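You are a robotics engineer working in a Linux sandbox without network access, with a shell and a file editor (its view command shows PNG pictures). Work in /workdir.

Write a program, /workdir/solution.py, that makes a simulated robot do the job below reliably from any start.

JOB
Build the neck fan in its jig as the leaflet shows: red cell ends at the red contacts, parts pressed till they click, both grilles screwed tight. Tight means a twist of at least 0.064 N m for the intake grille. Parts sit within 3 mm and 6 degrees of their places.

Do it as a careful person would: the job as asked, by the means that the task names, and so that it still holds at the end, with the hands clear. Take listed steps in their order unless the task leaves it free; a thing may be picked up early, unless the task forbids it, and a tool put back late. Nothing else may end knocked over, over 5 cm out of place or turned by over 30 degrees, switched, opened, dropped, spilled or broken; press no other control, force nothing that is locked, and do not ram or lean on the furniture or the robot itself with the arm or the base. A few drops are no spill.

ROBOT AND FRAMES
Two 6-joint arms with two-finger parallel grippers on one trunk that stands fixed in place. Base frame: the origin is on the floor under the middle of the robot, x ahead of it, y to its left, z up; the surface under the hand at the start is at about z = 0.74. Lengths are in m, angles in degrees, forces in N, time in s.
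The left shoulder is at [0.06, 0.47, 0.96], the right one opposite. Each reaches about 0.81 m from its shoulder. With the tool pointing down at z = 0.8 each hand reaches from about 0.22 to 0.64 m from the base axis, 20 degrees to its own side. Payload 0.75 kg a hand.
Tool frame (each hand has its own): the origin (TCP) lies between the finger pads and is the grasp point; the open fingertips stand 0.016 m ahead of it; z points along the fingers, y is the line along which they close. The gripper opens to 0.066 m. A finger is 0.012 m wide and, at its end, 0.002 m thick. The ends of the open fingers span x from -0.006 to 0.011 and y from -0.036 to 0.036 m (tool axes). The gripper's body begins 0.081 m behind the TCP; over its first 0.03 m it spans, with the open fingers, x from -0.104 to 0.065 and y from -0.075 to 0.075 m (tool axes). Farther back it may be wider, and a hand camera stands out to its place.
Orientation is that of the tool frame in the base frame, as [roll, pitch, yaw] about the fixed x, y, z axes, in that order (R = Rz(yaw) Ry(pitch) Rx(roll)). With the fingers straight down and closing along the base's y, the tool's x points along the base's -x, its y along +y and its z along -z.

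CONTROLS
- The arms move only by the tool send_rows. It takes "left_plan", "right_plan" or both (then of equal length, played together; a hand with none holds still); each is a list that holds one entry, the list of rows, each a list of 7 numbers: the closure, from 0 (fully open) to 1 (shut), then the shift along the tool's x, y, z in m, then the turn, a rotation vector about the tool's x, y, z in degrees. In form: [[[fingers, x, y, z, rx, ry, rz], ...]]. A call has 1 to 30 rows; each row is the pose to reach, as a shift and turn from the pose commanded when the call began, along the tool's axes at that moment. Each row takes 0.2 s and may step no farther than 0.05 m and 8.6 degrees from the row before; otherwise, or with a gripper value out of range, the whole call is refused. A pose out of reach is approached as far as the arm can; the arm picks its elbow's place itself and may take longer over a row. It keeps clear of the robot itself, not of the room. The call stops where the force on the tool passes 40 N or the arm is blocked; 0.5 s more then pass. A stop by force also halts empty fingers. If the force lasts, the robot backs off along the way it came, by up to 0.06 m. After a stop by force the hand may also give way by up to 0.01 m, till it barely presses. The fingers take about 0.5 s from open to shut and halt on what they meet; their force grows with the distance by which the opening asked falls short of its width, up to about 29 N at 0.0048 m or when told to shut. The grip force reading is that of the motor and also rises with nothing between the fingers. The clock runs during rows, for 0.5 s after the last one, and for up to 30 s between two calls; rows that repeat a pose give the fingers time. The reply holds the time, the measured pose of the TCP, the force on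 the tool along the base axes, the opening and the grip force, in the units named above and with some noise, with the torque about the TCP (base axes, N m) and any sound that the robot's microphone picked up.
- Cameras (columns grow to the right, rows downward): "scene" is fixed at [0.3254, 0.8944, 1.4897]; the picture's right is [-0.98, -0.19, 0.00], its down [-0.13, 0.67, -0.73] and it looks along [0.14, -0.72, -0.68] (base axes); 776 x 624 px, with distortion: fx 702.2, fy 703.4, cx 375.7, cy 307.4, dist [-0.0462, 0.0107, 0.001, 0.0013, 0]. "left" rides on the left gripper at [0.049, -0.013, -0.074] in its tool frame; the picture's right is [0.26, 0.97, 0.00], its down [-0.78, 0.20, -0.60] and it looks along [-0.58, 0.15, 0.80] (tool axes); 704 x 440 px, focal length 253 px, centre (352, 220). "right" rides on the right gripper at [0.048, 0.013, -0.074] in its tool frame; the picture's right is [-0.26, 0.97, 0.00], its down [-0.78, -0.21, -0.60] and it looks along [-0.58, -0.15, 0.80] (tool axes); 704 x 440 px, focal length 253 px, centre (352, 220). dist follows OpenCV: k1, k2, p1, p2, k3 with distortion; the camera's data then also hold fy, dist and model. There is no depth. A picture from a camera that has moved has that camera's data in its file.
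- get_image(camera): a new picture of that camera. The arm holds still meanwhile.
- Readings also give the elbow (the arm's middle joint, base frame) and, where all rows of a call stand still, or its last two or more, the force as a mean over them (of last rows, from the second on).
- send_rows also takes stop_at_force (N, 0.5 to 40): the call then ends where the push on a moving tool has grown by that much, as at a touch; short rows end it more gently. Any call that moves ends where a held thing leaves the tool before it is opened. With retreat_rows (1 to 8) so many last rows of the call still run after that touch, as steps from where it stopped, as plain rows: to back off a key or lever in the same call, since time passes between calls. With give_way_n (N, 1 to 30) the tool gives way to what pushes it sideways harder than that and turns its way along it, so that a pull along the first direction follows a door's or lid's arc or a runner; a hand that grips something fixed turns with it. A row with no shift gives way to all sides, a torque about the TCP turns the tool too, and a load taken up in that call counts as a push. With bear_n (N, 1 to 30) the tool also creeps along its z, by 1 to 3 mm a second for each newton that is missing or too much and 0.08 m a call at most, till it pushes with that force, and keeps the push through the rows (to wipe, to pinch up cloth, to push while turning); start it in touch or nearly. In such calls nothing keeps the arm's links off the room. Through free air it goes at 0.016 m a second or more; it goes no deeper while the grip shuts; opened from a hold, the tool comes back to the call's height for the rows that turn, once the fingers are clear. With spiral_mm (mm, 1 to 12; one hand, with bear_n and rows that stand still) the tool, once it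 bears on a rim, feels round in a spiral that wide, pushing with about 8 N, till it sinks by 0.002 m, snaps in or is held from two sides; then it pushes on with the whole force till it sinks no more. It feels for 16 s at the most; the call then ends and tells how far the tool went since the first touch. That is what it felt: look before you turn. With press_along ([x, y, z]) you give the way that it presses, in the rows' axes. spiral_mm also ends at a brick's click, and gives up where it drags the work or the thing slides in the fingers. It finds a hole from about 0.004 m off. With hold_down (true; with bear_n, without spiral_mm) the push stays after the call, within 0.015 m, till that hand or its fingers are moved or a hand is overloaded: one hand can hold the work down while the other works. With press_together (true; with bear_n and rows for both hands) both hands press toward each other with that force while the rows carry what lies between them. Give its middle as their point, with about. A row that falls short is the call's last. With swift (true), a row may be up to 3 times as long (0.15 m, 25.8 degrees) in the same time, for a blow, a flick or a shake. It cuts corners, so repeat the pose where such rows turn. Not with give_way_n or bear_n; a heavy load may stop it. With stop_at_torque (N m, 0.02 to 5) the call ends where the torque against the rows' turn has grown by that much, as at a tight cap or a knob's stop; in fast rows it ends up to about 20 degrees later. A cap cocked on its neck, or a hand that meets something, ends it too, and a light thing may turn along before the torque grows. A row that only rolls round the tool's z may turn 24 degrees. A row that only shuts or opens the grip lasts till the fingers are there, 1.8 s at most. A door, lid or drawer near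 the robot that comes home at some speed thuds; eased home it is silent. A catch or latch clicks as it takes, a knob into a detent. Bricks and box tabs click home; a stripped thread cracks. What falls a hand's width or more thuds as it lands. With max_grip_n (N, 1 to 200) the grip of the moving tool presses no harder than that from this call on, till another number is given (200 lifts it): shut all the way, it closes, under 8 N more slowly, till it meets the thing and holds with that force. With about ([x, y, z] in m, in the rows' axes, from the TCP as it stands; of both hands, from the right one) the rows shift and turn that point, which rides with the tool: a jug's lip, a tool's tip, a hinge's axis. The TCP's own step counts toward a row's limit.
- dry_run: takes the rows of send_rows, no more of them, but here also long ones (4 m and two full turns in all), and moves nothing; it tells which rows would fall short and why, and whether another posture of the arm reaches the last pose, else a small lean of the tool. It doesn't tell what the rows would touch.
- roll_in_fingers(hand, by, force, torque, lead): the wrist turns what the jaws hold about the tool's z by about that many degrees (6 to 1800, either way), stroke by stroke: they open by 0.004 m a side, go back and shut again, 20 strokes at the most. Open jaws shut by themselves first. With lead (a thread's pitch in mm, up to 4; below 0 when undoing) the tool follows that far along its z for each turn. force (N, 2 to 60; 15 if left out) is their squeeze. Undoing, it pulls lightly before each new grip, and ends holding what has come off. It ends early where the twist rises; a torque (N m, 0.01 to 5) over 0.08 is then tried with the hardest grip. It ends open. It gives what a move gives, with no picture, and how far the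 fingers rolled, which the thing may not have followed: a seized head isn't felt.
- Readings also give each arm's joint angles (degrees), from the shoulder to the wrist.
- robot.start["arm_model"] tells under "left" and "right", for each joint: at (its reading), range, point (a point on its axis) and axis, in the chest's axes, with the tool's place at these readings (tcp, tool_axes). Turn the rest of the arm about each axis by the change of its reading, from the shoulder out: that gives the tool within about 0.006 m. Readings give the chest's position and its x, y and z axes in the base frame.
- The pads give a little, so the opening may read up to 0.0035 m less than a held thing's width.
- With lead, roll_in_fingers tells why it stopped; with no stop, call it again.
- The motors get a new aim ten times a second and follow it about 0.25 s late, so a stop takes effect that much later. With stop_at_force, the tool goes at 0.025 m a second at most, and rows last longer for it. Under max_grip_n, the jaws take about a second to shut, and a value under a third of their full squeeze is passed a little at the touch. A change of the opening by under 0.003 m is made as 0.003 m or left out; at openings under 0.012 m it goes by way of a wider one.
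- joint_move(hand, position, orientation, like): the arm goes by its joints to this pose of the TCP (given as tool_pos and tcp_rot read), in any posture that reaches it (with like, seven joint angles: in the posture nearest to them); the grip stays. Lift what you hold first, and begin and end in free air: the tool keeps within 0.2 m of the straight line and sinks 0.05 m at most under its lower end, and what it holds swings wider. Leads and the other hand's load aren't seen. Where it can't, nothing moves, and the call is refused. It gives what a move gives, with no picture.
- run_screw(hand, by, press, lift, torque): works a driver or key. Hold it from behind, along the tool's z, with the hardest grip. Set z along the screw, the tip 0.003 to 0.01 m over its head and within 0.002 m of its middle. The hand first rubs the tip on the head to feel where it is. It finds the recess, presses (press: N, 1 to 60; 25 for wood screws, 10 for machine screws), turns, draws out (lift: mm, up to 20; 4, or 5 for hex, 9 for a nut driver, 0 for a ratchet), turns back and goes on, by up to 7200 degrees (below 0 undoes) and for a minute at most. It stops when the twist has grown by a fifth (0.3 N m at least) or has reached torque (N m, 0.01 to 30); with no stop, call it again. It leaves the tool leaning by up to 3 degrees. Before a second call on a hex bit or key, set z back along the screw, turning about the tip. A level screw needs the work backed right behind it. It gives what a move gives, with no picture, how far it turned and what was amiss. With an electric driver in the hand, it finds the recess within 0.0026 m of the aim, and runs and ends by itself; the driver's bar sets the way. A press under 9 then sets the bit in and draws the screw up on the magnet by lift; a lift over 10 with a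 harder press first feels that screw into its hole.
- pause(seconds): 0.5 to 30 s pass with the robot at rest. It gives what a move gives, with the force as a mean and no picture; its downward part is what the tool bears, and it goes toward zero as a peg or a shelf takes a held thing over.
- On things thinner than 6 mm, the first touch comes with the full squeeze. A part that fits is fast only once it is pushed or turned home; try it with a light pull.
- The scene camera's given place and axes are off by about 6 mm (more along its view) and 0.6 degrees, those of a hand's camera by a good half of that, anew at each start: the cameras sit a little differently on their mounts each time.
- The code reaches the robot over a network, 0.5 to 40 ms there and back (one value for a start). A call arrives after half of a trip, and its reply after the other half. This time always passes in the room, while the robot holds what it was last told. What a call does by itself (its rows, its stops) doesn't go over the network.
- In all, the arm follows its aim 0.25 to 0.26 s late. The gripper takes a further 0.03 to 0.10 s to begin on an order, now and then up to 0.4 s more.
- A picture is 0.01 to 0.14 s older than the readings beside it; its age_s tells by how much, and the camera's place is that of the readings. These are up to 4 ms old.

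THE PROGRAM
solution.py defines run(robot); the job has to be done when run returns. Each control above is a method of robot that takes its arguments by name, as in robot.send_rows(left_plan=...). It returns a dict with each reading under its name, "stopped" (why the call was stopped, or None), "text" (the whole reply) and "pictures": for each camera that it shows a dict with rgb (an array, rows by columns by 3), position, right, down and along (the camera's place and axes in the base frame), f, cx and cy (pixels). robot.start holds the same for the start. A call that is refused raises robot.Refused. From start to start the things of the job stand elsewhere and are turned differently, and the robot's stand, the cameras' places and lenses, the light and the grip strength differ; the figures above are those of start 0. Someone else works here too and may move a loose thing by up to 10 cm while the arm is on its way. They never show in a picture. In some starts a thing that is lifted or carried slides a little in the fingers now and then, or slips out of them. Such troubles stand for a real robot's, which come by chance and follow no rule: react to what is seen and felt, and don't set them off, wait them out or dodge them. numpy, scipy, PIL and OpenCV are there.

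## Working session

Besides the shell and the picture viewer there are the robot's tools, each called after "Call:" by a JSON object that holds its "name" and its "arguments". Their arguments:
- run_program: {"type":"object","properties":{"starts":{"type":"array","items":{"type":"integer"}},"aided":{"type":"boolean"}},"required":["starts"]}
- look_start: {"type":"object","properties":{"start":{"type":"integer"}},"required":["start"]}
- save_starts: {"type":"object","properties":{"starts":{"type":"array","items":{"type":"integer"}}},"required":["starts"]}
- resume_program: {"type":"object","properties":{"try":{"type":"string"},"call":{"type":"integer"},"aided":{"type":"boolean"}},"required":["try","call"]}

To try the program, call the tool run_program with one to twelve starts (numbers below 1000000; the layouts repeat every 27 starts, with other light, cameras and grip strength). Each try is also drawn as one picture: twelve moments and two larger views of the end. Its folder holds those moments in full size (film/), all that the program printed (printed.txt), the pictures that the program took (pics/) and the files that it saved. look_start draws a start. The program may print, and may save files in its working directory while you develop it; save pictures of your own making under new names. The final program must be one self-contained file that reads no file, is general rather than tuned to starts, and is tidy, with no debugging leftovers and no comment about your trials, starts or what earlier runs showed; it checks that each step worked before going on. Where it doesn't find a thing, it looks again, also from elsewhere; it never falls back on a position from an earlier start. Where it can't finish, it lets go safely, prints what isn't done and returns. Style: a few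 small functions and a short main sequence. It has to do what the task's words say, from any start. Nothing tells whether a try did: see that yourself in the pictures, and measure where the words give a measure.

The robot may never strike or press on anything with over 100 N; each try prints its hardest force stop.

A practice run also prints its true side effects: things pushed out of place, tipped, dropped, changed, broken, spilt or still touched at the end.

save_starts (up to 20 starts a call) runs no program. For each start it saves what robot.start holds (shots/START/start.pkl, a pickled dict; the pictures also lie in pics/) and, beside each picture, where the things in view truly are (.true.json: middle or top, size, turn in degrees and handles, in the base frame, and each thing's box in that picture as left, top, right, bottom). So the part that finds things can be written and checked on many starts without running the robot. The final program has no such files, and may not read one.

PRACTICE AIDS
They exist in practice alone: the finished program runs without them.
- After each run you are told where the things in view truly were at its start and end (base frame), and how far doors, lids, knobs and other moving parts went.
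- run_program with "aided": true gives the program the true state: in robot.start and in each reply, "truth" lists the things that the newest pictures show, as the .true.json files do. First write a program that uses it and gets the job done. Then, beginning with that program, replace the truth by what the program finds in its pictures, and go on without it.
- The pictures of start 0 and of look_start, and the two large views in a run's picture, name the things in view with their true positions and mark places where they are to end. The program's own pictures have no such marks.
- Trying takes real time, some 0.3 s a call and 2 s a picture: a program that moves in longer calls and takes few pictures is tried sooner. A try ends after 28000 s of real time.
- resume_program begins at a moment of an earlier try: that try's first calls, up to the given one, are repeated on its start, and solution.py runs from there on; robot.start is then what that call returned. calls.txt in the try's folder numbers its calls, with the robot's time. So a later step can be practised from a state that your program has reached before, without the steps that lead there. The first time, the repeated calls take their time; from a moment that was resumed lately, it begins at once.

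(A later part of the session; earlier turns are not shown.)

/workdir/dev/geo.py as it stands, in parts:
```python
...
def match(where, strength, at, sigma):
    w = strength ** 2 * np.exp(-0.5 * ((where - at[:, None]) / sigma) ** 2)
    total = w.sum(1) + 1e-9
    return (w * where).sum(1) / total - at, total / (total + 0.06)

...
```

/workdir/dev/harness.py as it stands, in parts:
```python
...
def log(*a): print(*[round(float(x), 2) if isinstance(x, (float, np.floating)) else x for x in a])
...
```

```bash
cd /workdir; cat > dev/sm.py <<'E'
import sys,re,glob
for d in sys.argv[1:]:
  for f in sorted(glob.glob(f'/workdir/runs/{d}')):
    import os
    p=f+'/log.txt' if os.path.exists(f+'/log.txt') else f+'/printed.txt'
    print('#####',f.split('/')[-1]); cur=''; ck=''; last=None
    for l in open(p):
        l=l.rstrip(); s=l.strip()
        if s.startswith('CK'): ck=s.split()[2]; continue
        if s.startswith('=='):
            if cur: print(cur)
            m=re.match(r'== (.*) (left|right) (FINAL|to) (\[.*?\]) from (\[.*?\]) lean (\S+) (\S+) width (\S+)',s)
            r=lambda t:','.join(str(round(float(x))) for x in t.strip('[]').split())
            cur=f'{ck} {m[1][:6]} {m[2][0].upper()} {r(m[5])}>{"F" if m[3]=="FINAL" else r(m[4])} {float(m[6]):.0f}/{float(m[7]):.0f} w{m[8]}'
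        elif s.startswith('closed'): cur+=' c'+s.split()[1]
        elif s.startswith(('touch','spiral')): v=s.split('[')[1].split(']')[0].split(); cur+=f' {s[0]}({float(v[0]):.1f},{float(v[1]):.1f},{float(v[2]):.1f})'
        elif s.startswith('press'): t=s.split(); cur+=' P'+(t[-2].split('/')[-1] if len(t)>2 else '')+('!' if t[-1]=='True' else 'x')
        elif s.startswith('stroke'): cur+=' ~'+str(-round(float(s.split()[3])))
        elif s.startswith('twist'): cur+='.'
        elif s.startswith('lies'): cur+=' '+s
        elif 'STOPPED' in s or 'REFUSED' in s: cur+=' {'+s[:110]+'}'
        elif 'heard' in s:
            if 'snap' not in s: cur+=' {'+s+'}'
        elif re.match(r'^[A-Za-z ]+: ',l) or l.startswith(('The neck','wall')):
            if s!=last: cur+=' **'+s
            last=s; continue
        else: continue
        last=None
    print(cur)
E
python dev/sm.py '040_start3[0-4]'
```

```text
##### 040_start30
53 motor R -122,-251,-1>-125,-50 0/0 w22.3 c20.8
87 motor L -124,-49,0>F 8/8 w22.3 c20.5 t(0.8,-0.7,0.2) P16!
150 motor R -33,-283,-1>F 8/8 w22.3 c20.5 t(0.9,0.7,-0.0) P13!
213 impell R -77,-195,1>-125,-50 0/0 w44.2 c42.9
248 impell L -124,-49,0>F 0/0 w44.2 c42.9 t(0.7,-1.0,1.0) P15!
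305 impell R -10,-345,0>F 8/8 w44.2 c42.6 t(2.0,2.5,18.3) s(2.5,1.2,-0.1) P18!
359 cell L -96,220,15>F 8/14 w18.2 c17.0 t(-0.7,-1.2,6.6) s(-0.3,-0.3,2.1) P! **cell: no hand can take it to its place **Stopped: the cell could not be fitted. **Not done: cell, switch board, charge board, socket cover, button cover, grille, grille, pad, button **wall 1163 cpu 139
##### 040_start31
56 motor L -95,-37,-1>F 8/8 w22.3 c20.3 t(0.5,-0.1,0.6) P16!
128 motor R -121,-381,0>F 8/8 w22.3 c20.8 t(0.5,1.6,7.6) s(0.6,1.1,0.3) P14!
189 impell R 35,-229,0>-125,-50 0/0 w44.2 c42.7
224 impell L -125,-51,0>F 0/0 w44.2 c41.1 t(-0.2,-0.4,12.2) s(0.9,-0.7,-0.2) P17!
306 impell R -64,-233,0>F 0/0 w44.2 c41.3 t(3.1,2.4,19.0) s(0.6,0.7,-0.5) P18!
355 cell L -103,201,10>F 0/0 w18.2 c17.0 t(0.7,-0.7,6.6) s(0.4,0.2,1.4) P!
400 cell L -86,159,14>-125,0 0/0 w18.2 c17.0
435 cell R -124,-1,9>F 8/8 w18.2 c17.0 t(-0.2,-0.1,5.1) s(0.1,-0.6,0.3) P!
481 switch R -144,-132,10>175,-388 0/0 w23 c21.8
520 switch R 175,-387,6>125,-400 44/34 w23 c21.8
560 switch R 126,-400,0>F 16/16 w4.1 c10.9 **switch board: the fingers did not get it
583 switch R 128,-394,-2>F 16/16 w4.1 **switch board: it is not where it was **switch board: it was not found **switch board: no hand can take it to its place **Stopped: the switch board could not be fitted. **Not done: switch board, charge board, socket cover, button cover, grille, grille, pad, button **wall 1514 cpu 228
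##### 040_start32
50 motor L -77,-93,-1>F 8/8 w22.3 c20.5 t(1.6,-1.0,7.1) s(1.0,-0.2,1.3) P12!
113 motor R 122,-324,-1>-125,-100 8/8 w22.3 **motor: it is not where it was
118 motor R 34,-298,-1>-125,-100 8/8 w22.3 c20.5
160 motor L -124,-98,0>F 8/8 w22.3 c20.5 t(0.5,-0.1,-0.1) P16!
216 impell L -105,-37,0>F 0/0 w44.2 c41.8 t(3.1,-2.1,17.6) s(3.1,-0.7,-1.9) P!
255 impell L -93,-193,0>F 0/0 w44.2 c41.0 t(2.1,-3.1,18.6) s(0.2,-1.7,-1.3) P!
311 cell L -37,280,15>F 0/0 w18.2 c16.7 t(0.0,-0.7,5.8) s(-0.1,-0.8,1.2) P!
351 cell L -46,237,14>F 0/0 w18.2 c16.7 t(-0.3,-1.2,7.2) s(0.9,-0.4,4.8) {[ 404 STOPPED stopped in row 2 (left hand): the force on the tool passed its limit at 40 N (the readings are f} P1x s(1.8,0.1,-6.9) P27x {[ 447 STOPPED stopped in row 2 (left hand): the force on the tool passed its limit at 40 N (the readings are f} P-1!
450 switch L -75,359,10>-125,350 44/34 w23 c21.7
486 switch L -123,350,0>F 16/16 w12 c10.6 t(1.9,-1.0,3.2) s(0.9,-0.4,-0.9) P12!
536 charge L -46,175,0>F 0/0 w9.2 c8.7 t(1.3,-0.9,-0.2) P15!
594 socket L 62,181,0>F 0/0 w48.87 c48.3 t(0.2,0.8,1.2) P19!
648 button L 132,358,-1>F 0/0 w53.03 c52.4 t(0.4,-0.1,1.6) s(1.0,-0.6,0.9) P!
692 grille R 153,-175,0>-125,-300 40/40 w47.2 c46.7
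732 grille L -125,-300,0>F 24/24 w47.2 **grille: the fingers met something on the way down
778 grille L -124,-300,-1>F 24/24 w47.2 **grille: the fingers met something on the way down
851 grille L -124,-300,0>F 24/24 w47.2 **grille: the fingers met something on the way down
897 grille L -124,-300,-1>F 24/24 w47.2 **grille: the fingers met something on the way down
970 grille L -124,-300,0>F 24/24 w47.2 **grille: the fingers met something on the way down
1018 grille L -124,-300,0>F 24/24 w47.2 **grille: the fingers met something on the way down
1091 grille L -124,-300,-1>F 24/24 w47.2 **grille: the fingers met something on the way down
1163 grille L -125,-300,-1>F 24/24 w47.2 **grille: the fingers met something on the way down
1236 grille L -124,-300,0>F 24/24 w47.2 **grille: the fingers met something on the way down **Stopped: the grille could not be fitted. **Not done: grille, grille, pad, button **wall 1783 cpu 147
##### 040_start33
55 motor L -135,-60,0>F 8/8 w22.3 c20.5 t(1.1,-1.5,8.8) s(0.5,-0.1,-1.3) P!
105 motor R 232,-233,-1>F 32/32 w22.3 c20.5 t(1.3,1.5,-0.1) P15!
173 impell L -102,6,-1>F 0/0 w44.2 c42.8 t(2.8,-0.8,18.1) s(1.7,-0.2,-0.3) P18!
230 impell R -34,-358,-1>F 16/16 w44.2 c42.5 t(0.9,0.3,11.9) s(-0.3,0.6,-0.4) P21!
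294 cell L -112,222,15>F 8/8 w18.2 c16.9 t(0.7,-0.5,4.5) s(0.8,-0.8,0.7) P!
344 cell L -96,182,15>F 14/8 w18.2 c16.9 t(0.2,-1.2,5.1) s(0.1,-0.8,-0.2) P!
393 switch R -70,-140,10>-16,-209 0/0 w23 c22.0
432 switch R -17,-209,6>-125,-150 44/34 w23 c22.0
477 switch L -123,-148,0>F 16/16 w4.1 c0.0 **switch board: the fingers did not get it
498 switch L -127,-143,-2>F 17/16 w4.1 **switch board: it is not where it was **switch board: no hand can take it to its place **Stopped: the switch board could not be fitted. **Not done: switch board, charge board, socket cover, button cover, grille, grille, pad, button **wall 1373 cpu 170
##### 040_start34
56 motor L -107,-111,0>F 8/8 w22.3 c20.4 t(1.5,-0.7,8.4) s(1.6,-1.0,-0.5) P12!
118 motor R -15,-292,-1>-125,-150 8/8 w22.3 c20.4
162 motor L -125,-150,0>F 8/8 w22.3 c20.7 **motor: it slipped out of the fingers **motor: it was not found **Stopped: the motor could not be fitted. **Not done: motor, impeller, impeller, cell, cell, switch board, charge board, socket cover, button cover, grille, grille, pad, button **wall 1549 cpu 558
```

```bash
cd /workdir; python dev/sm.py '040_start3[5-8]'
```

```text
##### 040_start35
56 motor L -93,-260,-1>F 32/32 w22.3 c20.6 t(0.2,0.4,0.2) P17!
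112 motor R 255,-267,0>F 8/8 w22.3 c20.4 t(1.0,3.2,8.6) s(1.5,1.4,0.2) P12!
179 impell L -103,-2,0>F 0/0 w44.2 **impeller: it is not where it was
185 impell L -94,-77,-1>F 0/0 w44.2 c42.4 t(0.8,-0.4,-0.2) P17!
235 impell R 10,-255,-1>F 8/8 w44.2 c42.0 t(1.3,3.1,17.0) s(0.7,1.7,-0.8) P20!
289 cell L -101,235,10>F 15/8 w18.2 c16.8 t(1.5,-0.1,5.4) s(1.6,0.2,0.2) P!
333 cell L -97,185,15>F 8/8 w18.2 c16.8 t(0.7,-1.2,5.9) s(0.6,-0.9,-0.8) P!
376 switch L -70,325,10>175,388 8/8 w23 c21.8
412 switch L 176,388,10>75,400 44/34 w23 c21.8
451 switch L 74,401,0>F 0/0 w12 c10.7 t(1.2,-1.0,-0.2) P15!
503 charge L -92,-154,0>F 8/8 w9.2 c8.8 t(0.9,-0.7,0.5) P15!
555 socket L 104,183,0>F 0/0 w48.87 c48.3 t(-0.3,1.4,0.8) P19!
608 button L 120,265,0>F 0/0 w48.87 c48.3 t(0.9,-0.4,3.0) s(1.1,-0.6,-0.8) P!
654 grille L 65,-181,-1>F 16/16 w47.2 c46.0 t(0.6,0.3,1.2) ~170 ~170 ~170 ~170 ~170 ~170 ~60..
812 grille R 126,-362,0>F 8/8 w47.2 c46.2 t(-0.1,-0.1,2.2) s(-0.7,-0.4,0.1) ~69 ~170 ~170 ~169 ~170 ~170 ~153..
972 pad R 181,-234,0>75,-400 0/0 w24.2 c23.5
1013 pad R 76,-401,0>F 32/32 w24.2 c23.7 t(1.1,1.7,1.7) s(-0.3,0.3,1.2) P15x lies 0.88 [ 0.43 -0.34  2.4  -0.15 -0.5   0.41]
1077 button R -91,-326,0>F 24/24 w14.2 c0.0 **button: the fingers did not get it
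1097 button R -92,-326,3>F 24/24 w14.2 c0.0 **button: the fingers did not get it
1146 button R -97,-334,4>F 24/24 w14.2 **button: it is not where it was
1154 button R -100,-344,0>F 24/24 w14.2 c9.0 **button: the fingers did not get it
1174 button R -102,-345,1>F 24/24 w14.2 c9.0 **button: the fingers did not get it
1196 button R -101,-346,0>F 24/24 w14.2 c9.0 **button: the fingers did not get it
1217 button R -100,-347,0>F 24/24 w14.2 c8.8 **button: the fingers did not get it
1239 button R -100,-346,1>F 24/24 w14.2 c8.8 **button: the fingers did not get it
1261 button R -102,-348,-2>F 24/24 w14.2 c9.0 **button: the fingers did not get it
1282 button R -103,-346,-1>F 24/24 w14.2 c8.8 **button: the fingers did not get it **Stopped: the button could not be fitted. **Not done: button **wall 2008 cpu 176
##### 040_start36
52 motor L -100,-59,-1>F 8/8 w22.3 c20.5 t(-0.1,-0.3,-0.1) P16!
117 motor R -116,-271,-1>F 16/16 w22.3 c20.7 t(0.9,1.3,0.3) P16!
180 impell R -19,-198,0>-125,-50 0/0 w44.2 c41.2
213 impell L -124,-49,0>F 0/0 w44.2 c40.9 t(0.9,-1.2,12.2) s(0.5,-0.4,-0.1) P16!
266 impell R 12,-392,0>F 16/16 w44.2 c42.3 t(1.2,1.0,-0.0) P20!
322 cell L -34,294,14>F 8/8 w18.2 c16.8 t(-0.3,-1.3,6.0) s(-0.6,0.1,0.9) P!
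366 cell L -56,255,14>F 33/27 w18.2 c16.8 t(0.0,-0.4,5.1) s(0.3,-0.3,0.0) P!
417 switch R -90,-174,10>-125,-150 44/34 w23 c21.9 **switch board: the spot for it is taken {[ 489 STOPPED stopped in row 18 (right hand): the force on the tool passed its limit at 40 N (the readings are} {[ 490 STOPPED stopped in row 12 (right hand): the force on the tool passed its limit at 40 N (the readings are} {[ 491 STOPPED stopped in row 12 (right hand): the force on the tool passed its limit at 40 N (the readings are} **switch board: the spot for it is taken {[ 500 STOPPED stopped in row 19 (right hand): the force on the tool passed its limit at 40 N (the readings are} {[ 501 STOPPED stopped in row 15 (right hand): the force on the tool passed its limit at 41 N (the readings are} {[ 502 STOPPED stopped in row 14 (right hand): the force on the tool passed its limit at 40 N (the readings are} **switch board: the spot for it is taken {REFUSED [46.4  38.03 63.92 48.07 99.64 63.36] [ 46.67  83.85  11.3   48.86 124.42  63.27] it found no way ther} **if not BLOB: _run(robot) **Refused: row 1 steps farther than a row can; nothing moved
##### 040_start38
50 motor R -47,-359,-1>-125,-50 8/8 w22.3 c20.4
83 motor L -125,-51,0>F 8/8 w22.3 c20.8 t(1.4,-1.6,7.7) s(0.5,-1.6,0.2) P13!
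149 motor R -68,-419,0>F 24/24 w22.3 c20.6 t(1.1,0.8,-0.5) P16!
220 impell R -84,-161,0>-125,-50 8/8 w44.2 c42.8
257 impell L -124,-48,0>F 0/0 w44.2 c42.4 t(1.8,-0.3,-0.4) P17!
314 impell R 9,-192,0>F 24/24 w44.2 c41.8 t(2.8,2.9,19.0) s(1.6,1.2,0.8) P13!
375 cell L -100,166,14>F 8/14 w18.2 c16.8 t(0.9,-0.7,5.3) s(1.4,-0.6,-0.6) P!
425 cell L -113,124,14>F 41/41 w18.2 c16.8 t(1.1,-0.0,5.9) s(-0.6,0.8,-1.1) P!
471 switch R 51,-260,10>-125,-100 44/34 w23 c21.8
512 switch L -124,-98,0>F 52/52 w4.1 c2.4 t(1.7,-0.7,1.7) s(0.4,0.0,1.5) P8!
576 charge R -108,-217,1>-125,-100 0/0 w9.2 c8.8
616 charge L -125,-99,0>F 32/32 w11.3 c11.0 t(2.0,-1.1,-0.8) P17!
672 socket L 61,194,0>F 8/8 w56.37 c56.0 t(0.8,-0.0,4.3) s(1.4,-0.8,1.1) P22!
727 button L 2,315,0>F 40/40 w56.37 c56.2 t(0.7,-0.6,0.4) P11!
779 grille R 110,-201,0>-125,-50 24/24 w47.2 c45.6
816 grille L -124,-49,0>F 0/0 w47.2 **grille: it is not where it was
829 grille L -106,-103,-1>F 16/16 w47.2 c46.4 t(0.5,-0.7,1.4) ~69 ~170 ~170 ~170 ~169 ~169 ~160...
999 grille R 127,-313,0>F 24/24 w47.2 c46.8 t(0.6,0.4,2.0) s(1.1,0.7,0.9) ~21 ~90 ~89 ~89 ~90 ~90 ~90 ~90 ~89 ~90 ~90 ~90 ~60.... **pad: no hand can take it to its place **Stopped: the pad could not be fitted. **Not done: pad, button **wall 2032 cpu 187
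```

```bash
cd /workdir; grep -n "slipped" -B6 runs/040_start34/printed.txt | cut -c1-200; awk '/^#18[2-9] /' runs/040_start34/replies.txt | sed 's/right_[a-z_ ]*: [^|]*|//g; s/chest[^|]*|\?//g' | cut -c1-620; echo; cat runs/040_*/replies.txt | grep -o "stopped[^|]*" | sed 's/[0-9.]\+/N/g' | sort | uniq -c | sort -rn | head -20;  cat runs/040_*/replies.txt | tr '|' '\n' | grep -v '^#\|^ \?left_\|^ \?right_\|^ chest\|^ t:\|^ stopped' | sed 's/[-0-9.]\+/N/g' | cut -c1-200| sort | uniq -c | sort -rn | head -30
```

```text
70-   lower 31.5 2.8/3.6/-0 0.9/3.3/0 0.5/1.9/0 0.3/0.4/0 drag 0.7
71-   lower 17 1.6/9.1/0 2.0/7.9/1 1.5/6.4/1 3.2/1.7/0 1.9/0.7/0 drag 0.8
72-  load 0.76 [ 0.22  0.06 -0.18  0.    0.21  0.1 ] wide 0.78 [ 0.23  0.06 -0.24 -0.49  0.2   6.42] 20.7
73-  shell 0.75 [-0.71  1.3   0.5  -0.05 -0.09 -0.42] [0.07 0.06 0.11]
74-    snap 11
75-   lower 11.5 1.3/6.6/0 1.7/3.6/1 0.2/-0.0/-1 drag 0.6
76:motor: it slipped out of the fingers
#182 send_rows [] t: 248.2 | left_tool_pos: [0.2489, 0.016, 0.7656] | left_tcp_rot: [-178.8, -7.8, 174.1] | left_force: [-1.8, 2.9, 1.8] | left_moment: [0.12, 0.02, 0.01] | left_gripper_width: 0.042 | left_finger_force: 0.1 | left_joint angles: [64.5, 44.6, 0.0, 79.5, 8.5, 59.2, 54.1] | left_elbow: [0.1691, 0.2419, 1.132] |         left joints allow a turn about the tool's z of: [230.0, -120.0] |  
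#183 send_rows [] t: 249.1 | left_tool_pos: [0.2483, 0.0165, 0.763] | left_tcp_rot: [-179.0, -7.9, 174.2] | left_force: [-1.1, 2.9, 1.6] | left_moment: [-0.02, 0.04, 0.02] | left_gripper_width: 0.042 | left_finger_force: 0.1 | left_joint angles: [64.5, 44.9, 0.0, 79.4, 8.6, 59.2, 54.0] | left_elbow: [0.17, 0.241, 1.13] |         left joints allow a turn about the tool's z of: [230.0, -120.0] |  
#184 send_rows [] t: 250.0 | left_tool_pos: [0.2482, 0.0171, 0.7618] | left_tcp_rot: [-179.1, -8.0, 174.2] | left_force: [-3.0, 4.4, 1.9] | left_moment: [-0.06, 0.01, 0.0] | left_gripper_width: 0.042 | left_finger_force: 0.1 | left_joint angles: [64.5, 45.1, 0.0, 79.4, 8.6, 59.2, 54.0] | left_elbow: [0.1701, 0.2398, 1.1299] |         left joints allow a turn about the tool's z of: [230.0, -120.0] |  
#185 send_rows [] t: 250.9 | left_tool_pos: [0.2491, 0.0159, 0.7615] | left_tcp_rot: [-178.7, -7.8, 173.7] | left_force: [-1.1, 1.8, 1.8] | left_moment: [0.08, 0.04, 0.08] | left_gripper_width: 0.042 | left_finger_force: 0.0 | left_joint angles: [64.5, 45.1, 0.0, 79.4, 8.6, 58.8, 53.6] | left_elbow: [0.17, 0.2398, 1.129] |         left joints allow a turn about the tool's z of: [230.0, -120.0] |  
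#186 send_rows [] t: 252.2 | left_tool_pos: [0.2493, 0.0167, 0.7606] | left_tcp_rot: [-178.9, -7.8, 173.7] | left_force: [-1.7, 2.9, 2.0] | left_mean force: [-1.3, 1.96, 1.76] | left_moment: [-0.09, -0.06, 0.01] | left_gripper_width: 0.0207 | left_finger_force: 32.7 | left_joint angles: [64.4, 45.2, 0.0, 79.4, 8.4, 58.9, 53.6] | left_elbow: [0.17, 0.2398, 1.129] |          left joints allow a turn about the tool's z of: [230.0, -120.0] |  
#187 send_rows [] t: 253.5 | left_tool_pos: [0.248, 0.0189, 0.7609] | left_tcp_rot: [-179.6, -8.2, 173.7] | left_force: [-1.8, 3.2, -0.2] | left_moment: [-0.03, -0.02, 0.02] | left_gripper_width: 0.0207 | left_finger_force: 33.0 | left_joint angles: [64.4, 45.2, 0.0, 79.4, 8.4, 59.7, 53.6] | left_elbow: [0.17, 0.2398, 1.129] |         left joints allow a turn about the tool's z of: [230.0, -120.0] |  
#188 send_rows [] t: 255.5 | left_tool_pos: [0.2493, 0.0173, 0.7683] | left_tcp_rot: [-179.1, -7.7, 173.8] | left_force: [3.1, -5.8, -1.9] | left_moment: [-0.01, -0.02, 0.03] | left_gripper_width: 0.0207 | left_finger_force: 33.1 | left_joint angles: [64.4, 44.4, 0.0, 79.4, 8.2, 59.9, 53.9] | left_elbow: [0.169, 0.242, 1.1331] |         left joints allow a turn about the tool's z of: [230.0, -120.0] |  
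#189 send_rows [] t: 261.0 | left_tool_pos: [0.2478, 0.0201, 0.8224] | left_tcp_rot: [-179.6, -8.2, 173.6] | left_force: [0.3, -0.9, -3.2] | left_moment: [-0.11, 0.01, -0.06] | left_gripper_width: 0.0207 | left_finger_force: 33.1 | left_joint angles: [64.4, 38.6, 0.0, 78.6, 7.8, 67.1, 54.7] | left_elbow: [0.1611, 0.2589, 1.157] |         left joints allow a turn about the tool's z of: [230.0, -120.0] |  

     22 stopped in row N (left hand): it sank and bears again, or is held from two sides; the commanded pose is now the measured one
      9 stopped in row N (right hand): it sank and bears again, or is held from two sides; the commanded pose is now the measured one
      6 stopped in row N (right hand): the force on the tool passed its limit at N N (the readings are from after the stop); the commanded pose is now the measured one
      4 stopped in row N (left hand): the torque grew by the amount asked; the commanded pose is now the measured one
      2 stopped in row N (left hand): the force on the tool passed its limit at N N (the readings are from after the stop); the commanded pose is now the measured one
   3122  left joints allow a turn about the tool's z of: [N, N] 
   1614  right joints allow a turn about the tool's z of: [N, N] 
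    865  stops so far: N, the hardest at N N
    275  left hand out of reach, approached as far as the arm can: row N (row N: the arm would meet the robot's body; short by N m and N degrees) 
     45  right hand out of reach, approached as far as the arm can: row N (row N: the arm would meet the robot's body; short by N m and N degrees) 
     33  heard: snap
     27  the left tool went since the first touch: [N, N, N] 
     21  heard: snap 
     11  the right tool went since the first touch: [N, N, N] 
      9  stops so far: N, the hardest at N N 
      4  right hand out of reach, approached as far as the arm can: row N (row N: joint N at its end (N is at the shoulder); short by N m and N degrees) 
```

```bash
cd /workdir; cat > dev/rp.py <<'E'
import sys,re
d,a,b=sys.argv[1],int(sys.argv[2]),int(sys.argv[3]); side=sys.argv[4] if len(sys.argv)>4 else 'left'
for l in open(f'/workdir/runs/{d}/replies.txt'):
    n=int(l.split()[0][1:])
    if a<=n<=b:
        P=[p.strip() for p in l.split('|')]
        keep=[P[0][:90]]+[p.replace(side+'_','').replace('tool_pos: ','').replace('tcp_rot: ','').replace('gripper_width','w').replace('finger_force','g').replace('joint angles','q').replace('force','f').replace('moment','m') for p in P[1:] if p and not p.startswith(('chest','left joints','right joints','stops so','pictures',{'left':'right_','right':'left_'}[side],side+'_elbow',side+'_mean'))]
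        print(' '.join(keep)[:330])
E
python dev/rp.py 040_start34 203 222; for s in 30 31 32 33 34 35 36 38; do echo $s $(grep -c "would meet" runs/040_start$s/replies.txt); done; python dev/rp.py 040_start32 745 752
```

```text
#203 send_rows [] t: 274.5 [0.3753, 0.0963, 0.7976] [-179.4, -7.6, 128.8] f: [1.3, -1.7, 1.2] m: [0.04, 0.02, 0.0] w: 0.0207 g: 33.1 q: [49.7, 43.7, 0.0, 74.2, 0.5, 69.8, -1.7]
#204 send_rows [] t: 275.4 [0.3748, 0.0966, 0.7961] [-179.3, -7.6, 128.9] f: [0.4, -2.0, 1.3] m: [0.06, -0.04, 0.02] w: 0.0207 g: 32.5 q: [49.7, 43.7, 0.0, 74.5, 0.5, 69.4, -1.7]
#205 send_rows [] t: 276.3 [0.3719, 0.0998, 0.7912] [-179.3, -8.8, 128.9] f: [-2.7, 3.2, 1.3] m: [0.02, 0.02, 0.06] w: 0.0207 g: 32.6 q: [49.7, 44.3, 0.0, 74.5, 0.5, 70.1, -1.7]
#206 send_rows [] t: 277.2 [0.3737, 0.0995, 0.7902] [-179.5, -8.4, 128.7] f: [-2.8, 1.3, 1.1] m: [0.0, 0.05, 0.07] w: 0.0207 g: 32.8 q: [49.7, 44.4, 0.0, 74.5, 0.2, 69.6, -1.7]
#207 get_image [('camera', 'left')] taken
#208 send_rows [] t: 278.2 [0.3741, 0.0978, 0.7872] [-179.3, -8.1, 128.3] f: [-2.3, 1.3, 2.2] m: [0.07, 0.02, 0.02] w: 0.0207 g: 32.9 q: [49.6, 44.7, 0.0, 74.5, 0.5, 69.0, -2.2]
#209 send_rows [] t: 279.1 [0.373, 0.0987, 0.7835] [-179.2, -8.6, 128.4] f: [-3.7, 3.4, -0.1] m: [-0.06, -0.05, 0.0] w: 0.0207 g: 32.6 q: [49.6, 45.1, 0.0, 74.5, 0.6, 69.0, -2.2]
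#210 send_rows [] t: 280.7 [0.3744, 0.0964, 0.7812] [-179.1, -7.5, 128.4] f: [0.0, -0.4, 5.0] m: [0.18, 0.03, 0.04] w: 0.0031 g: 33.5 q: [49.6, 45.2, 0.0, 74.8, 0.7, 67.6, -2.2]
#211 send_rows [] t: 281.6 [0.3744, 0.0964, 0.7813] [-179.1, -7.5, 128.4] f: [-2.7, 2.7, 2.2] m: [-0.08, -0.17, 0.01] w: 0.0031 g: 32.4 q: [49.6, 45.2, 0.0, 74.8, 0.7, 67.6, -2.2]
#212 send_rows [] t: 282.9 [0.3744, 0.0964, 0.7812] [-179.1, -7.5, 128.4] f: [-1.2, 3.0, 1.0] m: [-0.02, -0.02, 0.04] w: 0.0109 g: 0.0 q: [49.6, 45.2, 0.0, 74.8, 0.7, 67.6, -2.2]
#213 send_rows [] t: 284.2 [0.3733, 0.0977, 0.7814] [-179.1, -8.0, 128.4] f: [0.7, -2.3, -1.3] m: [-0.07, -0.04, 0.06] w: 0.0109 g: 0.0 q: [49.6, 45.2, 0.0, 74.8, 0.7, 68.1, -2.2]
#214 send_rows [] t: 286.1 [0.3723, 0.0994, 0.7885] [-179.1, -8.4, 128.4] f: [1.9, -2.5, -3.6] m: [-0.1, -0.03, 0.0] w: 0.0109 g: 0.1 q: [49.6, 44.4, 0.0, 74.9, 0.7, 69.3, -2.2]
#215 send_rows [] t: 291.6 [0.3734, 0.098, 0.8439] [-179.1, -7.7, 128.3] f: [-0.2, -0.3, -2.9] m: [-0.07, 0.01, -0.02] w: 0.0109 g: 0.2 q: [49.6, 39.2, 0.0, 72.9, 0.6, 75.7, -2.2]
#216 joint_move [('hand', 'left'), ('position', [0.36053455740964935, 0.10687959250885132, [0.3613, 0.1098, 0.8935] [179.9, -1.3, 133.7] f: [5.0, -5.0, -0.4] m: [0.0, 0.05, -0.06] w: 0.0109 g: 0.0 q: [50.1, 27.9, 0.0, 82.5, 0.0, 71.0, 3.8]
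#217 get_image [('camera', 'left')] taken
#218 joint_move [('hand', 'left'), ('position', [0.3743786314581174, 0.10017179254245155,  [0.3704, 0.0998, 0.8476] [-180.0, -0.1, 133.7] f: [0.0, -0.7, 1.8] m: [0.01, 0.09, 0.07] w: 0.0109 g: 0.1 q: [50.0, 33.2, 0.0, 82.8, 0.0, 64.1, 3.7]
#219 get_image [('camera', 'left')] taken
#220 joint_move [('hand', 'left'), ('position', [0.26539284332949836, 0.19957377114854713, [0.2672, 0.2, 0.9597] [179.6, -0.6, 134.0] f: [3.1, -3.2, 0.1] m: [-0.06, -0.01, -0.04] w: 0.0109 g: 0.1 q: [52.7, 0.1, 0.0, 109.5, -0.3, 71.1, 6.7]
#221 get_image [('camera', 'left')] taken
#222 joint_move [('hand', 'left'), ('position', [0.40178436833631365, 0.3035753683296789,  [0.3972, 0.3051, 0.9605] [179.7, -0.6, 153.9] f: [-4.2, 2.1, -1.3] m: [0.02, -0.05, 0.06] w: 0.0109 g: 0.0 q: [26.2, 6.2, 0.0, 101.5, -0.3, 72.9, 0.1]
30 0
31 0
32 275
33 0
34 0
35 16
36 29
38 0
#745 send_rows [] t: 1085.0 [0.296, -0.1258, 0.7701] [178.9, -23.6, -42.6] f: [0.0, -0.5, 1.4] m: [0.11, 0.03, 0.0] w: 0.0661 g: 0.1 q: [71.6, 59.3, 0.0, 51.9, -13.8, 48.1, -144.0]
#746 send_rows [] t: 1085.9 [0.2948, -0.1249, 0.7683] [178.8, -23.2, -42.9] f: [0.7, -0.6, 0.8] m: [-0.04, -0.02, -0.03] w: 0.0661 g: 0.0 q: [71.5, 59.4, 0.0, 52.1, -13.2, 48.2, -144.6]
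#747 get_image [('camera', 'left')] taken
#748 send_rows [] t: 1087.1 [0.2948, -0.1247, 0.7681] [178.8, -23.1, -42.8] f: [1.4, -0.9, 0.5] m: [0.02, 0.13, -0.01] w: 0.0661 g: 0.0 q: [71.5, 59.4, 0.0, 52.1, -13.2, 48.2, -144.6]
#749 send_rows [] t: 1088.1 [0.2948, -0.1245, 0.7679] [178.8, -23.0, -42.8] f: [0.4, 2.6, 2.5] m: [-0.02, 0.07, 0.01] w: 0.0661 g: 0.1 q: [71.5, 59.4, 0.0, 52.1, -13.2, 48.2, -144.6]
#750 send_rows [] t: 1089.0 [0.2949, -0.1242, 0.7678] [178.8, -23.0, -42.8] f: [0.0, 1.3, 1.8] m: [0.01, 0.07, -0.05] w: 0.0661 g: 0.1 q: [71.5, 59.4, 0.0, 52.1, -13.2, 48.3, -144.6]
#751 send_rows [] t: 1089.9 [0.2949, -0.1241, 0.7677] [178.8, -23.0, -42.8] f: [-0.3, 1.8, 1.2] m: [0.0, 0.06, -0.01] w: 0.0661 g: 0.1 q: [71.5, 59.4, 0.0, 52.1, -13.2, 48.3, -144.6]
#752 send_rows [] t: 1090.9 [0.2949, -0.1241, 0.7675] [178.9, -23.0, -42.8] f: [0.8, 1.8, 1.4] m: [0.04, 0.04, -0.02] w: 0.0661 g: 0.1 q: [71.5, 59.4, 0.0, 52.1, -13.2, 48.3, -144.6] left hand out of reach, approached as far as the arm can: row 2 (row 2: the arm would meet the robot's body; short by 0.003 m and 0.0 degrees)
```

```bash
cd /workdir; for s in 32 35 36; do for side in left right; do python dev/rp.py 040_start$s 0 2000 $side | grep "$side hand out of reach" | awk 'NR%25==1' | cut -c1-20,30-100,120-330; done; done; python dev/rp.py 040_start36 432 445 right | cut -c1-260; python dev/sm.py 040_start36 >/dev/null; grep -n "CK 06 417" -A16 runs/040_start36/printed.txt | cut -c1-420
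```

```text
#752 send_rows [] t:0.2949, -0.1241, 0.7675] [178.9, -23.0, -42.8] f: [0.8, 1.8, 1.4] m: [0: 0.0661 g: 0.1 q: [71.5, 59.4, 0.0, 52.1, -13.2, 48.3, -144.6] left hand out of reach, approached as far as the arm can: row 2 (row 2: the arm would meet the robot's body; short by 0.003 m and 0.0 degrees)
#796 send_rows [] t:0.293, -0.1242, 0.7748] [-180.0, -23.8, -43.6] f: [0.8, 1.4, 3.6] m: [0: 0.0661 g: 0.1 q: [72.1, 58.4, 0.0, 52.9, -14.9, 48.4, -143.6] left hand out of reach, approached as far as the arm can: row 2 (row 2: the arm would meet the robot's body; short by 0.003 m and 0.0 degrees)
#838 send_rows [] t:0.2934, -0.124, 0.7744] [-180.0, -23.8, -43.5] f: [1.1, 0.1, 4.2] m: [0: 0.0661 g: 0.0 q: [72.0, 58.4, 0.0, 52.9, -15.0, 48.4, -143.6] left hand out of reach, approached as far as the arm can: row 2 (row 2: the arm would meet the robot's body; short by 0.004 m and 0.0 degrees)
#885 send_rows [] t:0.2958, -0.1234, 0.7648] [179.3, -23.2, -42.8] f: [-0.9, 3.9, 1.2] m: [ w: 0.0661 g: 0.1 q: [71.5, 59.7, 0.0, 52.2, -14.0, 48.0, -143.9] left hand out of reach, approached as far as the arm can: row 2 (row 2: the arm would meet the robot's body; short by 0.003 m and 0.0 degrees)
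#935 send_rows [] t:0.2942, -0.1242, 0.7744] [-179.7, -23.9, -43.6] f: [1.2, -0.5, 4.0] m:  w: 0.0661 g: 0.1 q: [72.1, 58.6, 0.0, 52.6, -15.4, 48.6, -143.3] left hand out of reach, approached as far as the arm can: row 2 (row 2: the arm would meet the robot's body; short by 0.003 m and 0.0 degrees)
#991 send_rows [] t:0.2957, -0.1233, 0.766] [179.5, -23.2, -43.0] f: [-1.3, 6.4, 1.6] m: [0 0.0661 g: 0.0 q: [71.6, 59.5, 0.0, 52.2, -14.0, 48.2, -144.1] left hand out of reach, approached as far as the arm can: row 2 (row 2: the arm would meet the robot's body; short by 0.004 m and 0.0 degrees)
#1035 send_rows [] t[0.294, -0.1247, 0.7742] [179.9, -24.0, -43.4] f: [-0.9, 3.3, 3.5] m: [: 0.0661 g: 0.1 q: [72.0, 58.5, 0.0, 52.8, -15.0, 48.3, -143.5] left hand out of reach, approached as far as the arm can: row 2 (row 2: the arm would meet the robot's body; short by 0.003 m and 0.0 degrees)
#1074 send_rows [] t[0.2956, -0.1236, 0.7724] [-179.8, -23.8, -43.2] f: [1.4, 1.5, 3.7] m:  w: 0.0661 g: 0.0 q: [71.9, 58.8, 0.0, 52.5, -15.2, 48.5, -143.3] left hand out of reach, approached as far as the arm can: row 2 (row 2: the arm would meet the robot's body; short by 0.003 m and 0.0 degrees)
#1138 send_rows [] t[0.2946, -0.1238, 0.7721] [-179.8, -23.5, -43.5] f: [1.2, 0.6, 3.9] m: w: 0.0661 g: 0.1 q: [71.9, 59.0, 0.0, 52.2, -14.8, 48.9, -143.8] left hand out of reach, approached as far as the arm can: row 2 (row 2: the arm would meet the robot's body; short by 0.003 m and 0.0 degrees)
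#1184 send_rows [] t[0.2932, -0.1248, 0.7747] [179.8, -23.7, -43.2] f: [1.0, -0.9, 3.9] m:  w: 0.0661 g: 0.1 q: [72.0, 58.6, 0.0, 52.5, -14.8, 48.7, -143.4] left hand out of reach, approached as far as the arm can: row 2 (row 2: the arm would meet the robot's body; short by 0.003 m and 0.0 degrees)
#1229 send_rows [] t[0.294, -0.1242, 0.774] [179.8, -23.7, -43.0] f: [1.2, -0.3, 4.4] m: [0: 0.0661 g: 0.0 q: [71.9, 58.7, 0.0, 52.6, -14.8, 48.6, -143.3] left hand out of reach, approached as far as the arm can: row 2 (row 2: the arm would meet the robot's body; short by 0.004 m and 0.0 degrees)
#1107 send_rows [] t[0.2243, -0.2036, 0.786] [179.0, -21.7, -131.9] f: [-0.4, -0.9, 1.4] m:2] w: 0.0659 g: 0.0 q: [55.9, 27.3, 0.0, 112.2, 4.4, 62.1, 5.1] right hand out of reach, approached as far as the arm can: row 3 (row 3: the arm would meet the robot's body; short by 0.003 m and 0.0 degrees)
#450 send_rows [] t:.3313, -0.0749, 0.8015] [178.7, -34.3, 1.1] f: [-1.6, -4.4, 2.5] m: [-0: 0.0219 g: 32.9 q: [68.2, 33.4, 0.0, 101.4, -49.8, 43.8, -75.9] right hand out of reach, approached as far as the arm can: row 10 (row 10: the arm would meet the robot's body; short by 0.004 m and 0.0 degrees)
#479 send_rows [] t:.3311, -0.0723, 0.8013] [179.0, -34.4, 1.1] f: [-0.1, -1.2, 0.0] m: [-0 0.0219 g: 33.0 q: [68.4, 33.6, 0.0, 101.0, -49.9, 43.7, -75.8] right hand out of reach, approached as far as the arm can: row 2 (row 2: the arm would meet the robot's body; short by 0.004 m and 0.0 degrees)
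#432 send_rows [] t: 583.1 [0.3723, -0.0903, 0.7829] [178.4, 45.8, -179.2] f: [-0.3, 0.0, 1.5] m: [-0.02, -0.05, 0.03] w: 0.066 g: 0.0 q: [65.5, 37.4, 0.0, 105.8, -76.5, 40.8, 127.1]
#433 send_rows [] t: 584.0 [0.3725, -0.0907, 0.7815] [178.4, 45.7, -179.3] f: [-0.2, 1.2, 1.9] m: [-0.07, -0.04, -0.06] w: 0.066 g: 0.0 q: [65.5, 37.5, 0.0, 105.9, -76.6, 40.8, 127.4]
#434 get_image [('camera', 'right')] taken
#435 send_rows [] t: 585.4 [0.3713, -0.0913, 0.7802] [178.3, 45.3, -179.5] f: [-0.4, -0.6, 1.3] m: [-0.03, -0.04, -0.03] w: 0.043 g: 0.1 q: [65.5, 37.5, 0.0, 105.9, -76.1, 40.6, 127.2]
#436 send_rows [] t: 586.8 [0.3697, -0.0932, 0.7746] [179.7, 44.7, -178.4] f: [-2.1, -2.8, 1.6] m: [0.03, -0.01, -0.02] w: 0.043 g: 0.1 q: [65.5, 38.1, 0.0, 105.8, -75.3, 40.5, 126.2]
#437 send_rows [] t: 587.7 [0.3707, -0.0918, 0.7712] [179.5, 45.1, -178.1] f: [-1.3, -2.6, 2.2] m: [-0.04, 0.04, 0.0] w: 0.043 g: 0.1 q: [65.5, 38.7, 0.0, 105.8, -76.8, 40.3, 127.4]
#438 send_rows [] t: 588.6 [0.3711, -0.0903, 0.768] [178.8, 45.3, -178.4] f: [-1.4, -2.5, 2.3] m: [-0.08, -0.02, -0.01] w: 0.043 g: 0.2 q: [65.5, 39.3, 0.0, 105.7, -78.2, 39.9, 129.0]
#439 send_rows [] t: 589.5 [0.3714, -0.0906, 0.7674] [178.3, 45.5, -179.0] f: [-0.4, -1.7, 2.2] m: [0.08, 0.08, 0.03] w: 0.043 g: 0.1 q: [65.5, 39.5, 0.0, 105.7, -78.6, 40.0, 129.9]
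#440 send_rows [] t: 590.4 [0.3711, -0.0914, 0.7645] [178.6, 45.3, -179.1] f: [-1.3, -3.3, 2.2] m: [-0.06, -0.05, 0.06] w: 0.043 g: 0.1 q: [65.5, 39.9, 0.0, 105.6, -78.4, 40.1, 129.9]
#441 send_rows [] t: 591.8 [0.3718, -0.0908, 0.7646] [178.2, 45.4, -179.3] f: [-1.3, -1.7, 2.3] m: [0.01, -0.06, -0.04] w: 0.0219 g: 33.3 q: [65.5, 39.9, 0.0, 105.6, -78.7, 40.0, 130.3]
#442 send_rows [] t: 593.3 [0.3712, -0.0912, 0.7648] [178.7, 45.1, -178.9] f: [1.4, 3.2, -2.1] m: [0.04, -0.12, -0.08] w: 0.0219 g: 32.9 q: [65.4, 39.8, 0.0, 105.5, -78.0, 40.0, 129.4]
#443 send_rows [] t: 595.4 [0.3717, -0.0922, 0.7767] [178.6, 45.3, -179.4] f: [2.1, 3.7, -3.5] m: [0.07, 0.02, 0.05] w: 0.0219 g: 32.8 q: [65.4, 38.1, 0.0, 105.9, -76.5, 40.6, 127.7]
#444 send_rows [] t: 601.7 [0.3735, -0.0912, 0.83] [178.3, 45.8, -179.7] f: [1.8, 3.9, -3.0] m: [0.11, 0.02, 0.03] w: 0.0219 g: 33.0 q: [65.4, 30.6, 0.0, 106.2, -69.5, 42.8, 118.1]
#445 joint_move [('hand', 'right'), ('position', [0.36454369685399673, -0.0873078288343772 [0.3641, -0.0933, 0.821] [-147.3, 28.7, -126.0] f: [-0.6, -2.7, 2.1] m: [0.09, 0.05, -0.03] w: 0.0219 g: 33.5 q: [65.7, 31.0, 0.0, 105.6, -63.8, 42.9, 69.1]
166:CK 06 417
167-== switch board right to [-125. -150.] from [ -89.77 -173.79    9.55] lean 43.83 34.0 width 23 t 428.4
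168-  sight 0.77 0.77 [ 1.58  1.7  -1.69  0.18  0.05  0.37]
169-    snap 28
170-   lower 16.14 2.9/13.3/1 1.5/9.1/0 1.7/4.4/0 0.6/1.6/1 0.3/1.4/-0 1.1/1.7/-1 1.0/0.3/-1 drag 2.5
171-  sight 0.77 0.84 [-0.24 -0.16  0.49  0.11  0.11 -0.06]
172-    snap 29
173-   lower 0.5 2.9/8.5/-1 1.0/5.2/0 0.9/2.1/0 0.7/1.5/-0 0.3/-1.4/0 drag 2.2
174-  closed 21.9 23 33.3
175-  load 0.7 [ 0.21  0.02 -0.23  0.55  0.61  0.06] wide 0.7 [ 0.24 -0.04 -0.29  0.99  0.65  0.03] 21.9
176-   lower -8 3.5/51.6/-1 3.2/51.6/-0 3.1/51.6/-1 3.0/51.6/-1 2.9/51.6/-0 2.8/51.6/-0 2.7/51.6/-1 2.5/51.7/-2 2.4/51.7/-1 2.4/51.7/-1 2.3/51.7/-1 2.2/51.7/-2 2.1/51.7/-1 2.0/51.6/-2 1.9/51.6/-1 1.8/51.6/-2 1.8/51.6/-1 1.7/51.6/-2 1.7/51.5/-1 1.7/51.5/-1 1.7/51.5/-1 1.7/51.5/-1 1.7/51.4/-1 1.7/51.4/-1 1.7/51.4/-1 1.7/51.4/-1 1.7/51.3/-2 1.6/51.3/-2 1.6/51.3/-2 1.6/51.3/-2 drag 2.5
177-switch board: the spot for it is taken
178-CK 06 482
179-  load 0.82 [ 0.1   0.09 -0.18  0.34  0.79  0.03] wide 0.82 [ 0.2   0.09 -0.28  0.45  0.97  0.05] 21.9
180-    [ 489 STOPPED stopped in row 18 (right hand): the force on the tool passed its limit at 40 N (the readings are from after the stop); the commanded pose is now the measured one ]
181-    [ 490 STOPPED stopped in row 12 (right hand): the force on the tool passed its limit at 40 N (the readings are from after the stop); the commanded pose is now the measured one ]
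182-    [ 491 STOPPED stopped in row 12 (right hand): the force on the tool passed its limit at 40 N (the readings are from after the stop); the commanded pose is now the measured one ]
```

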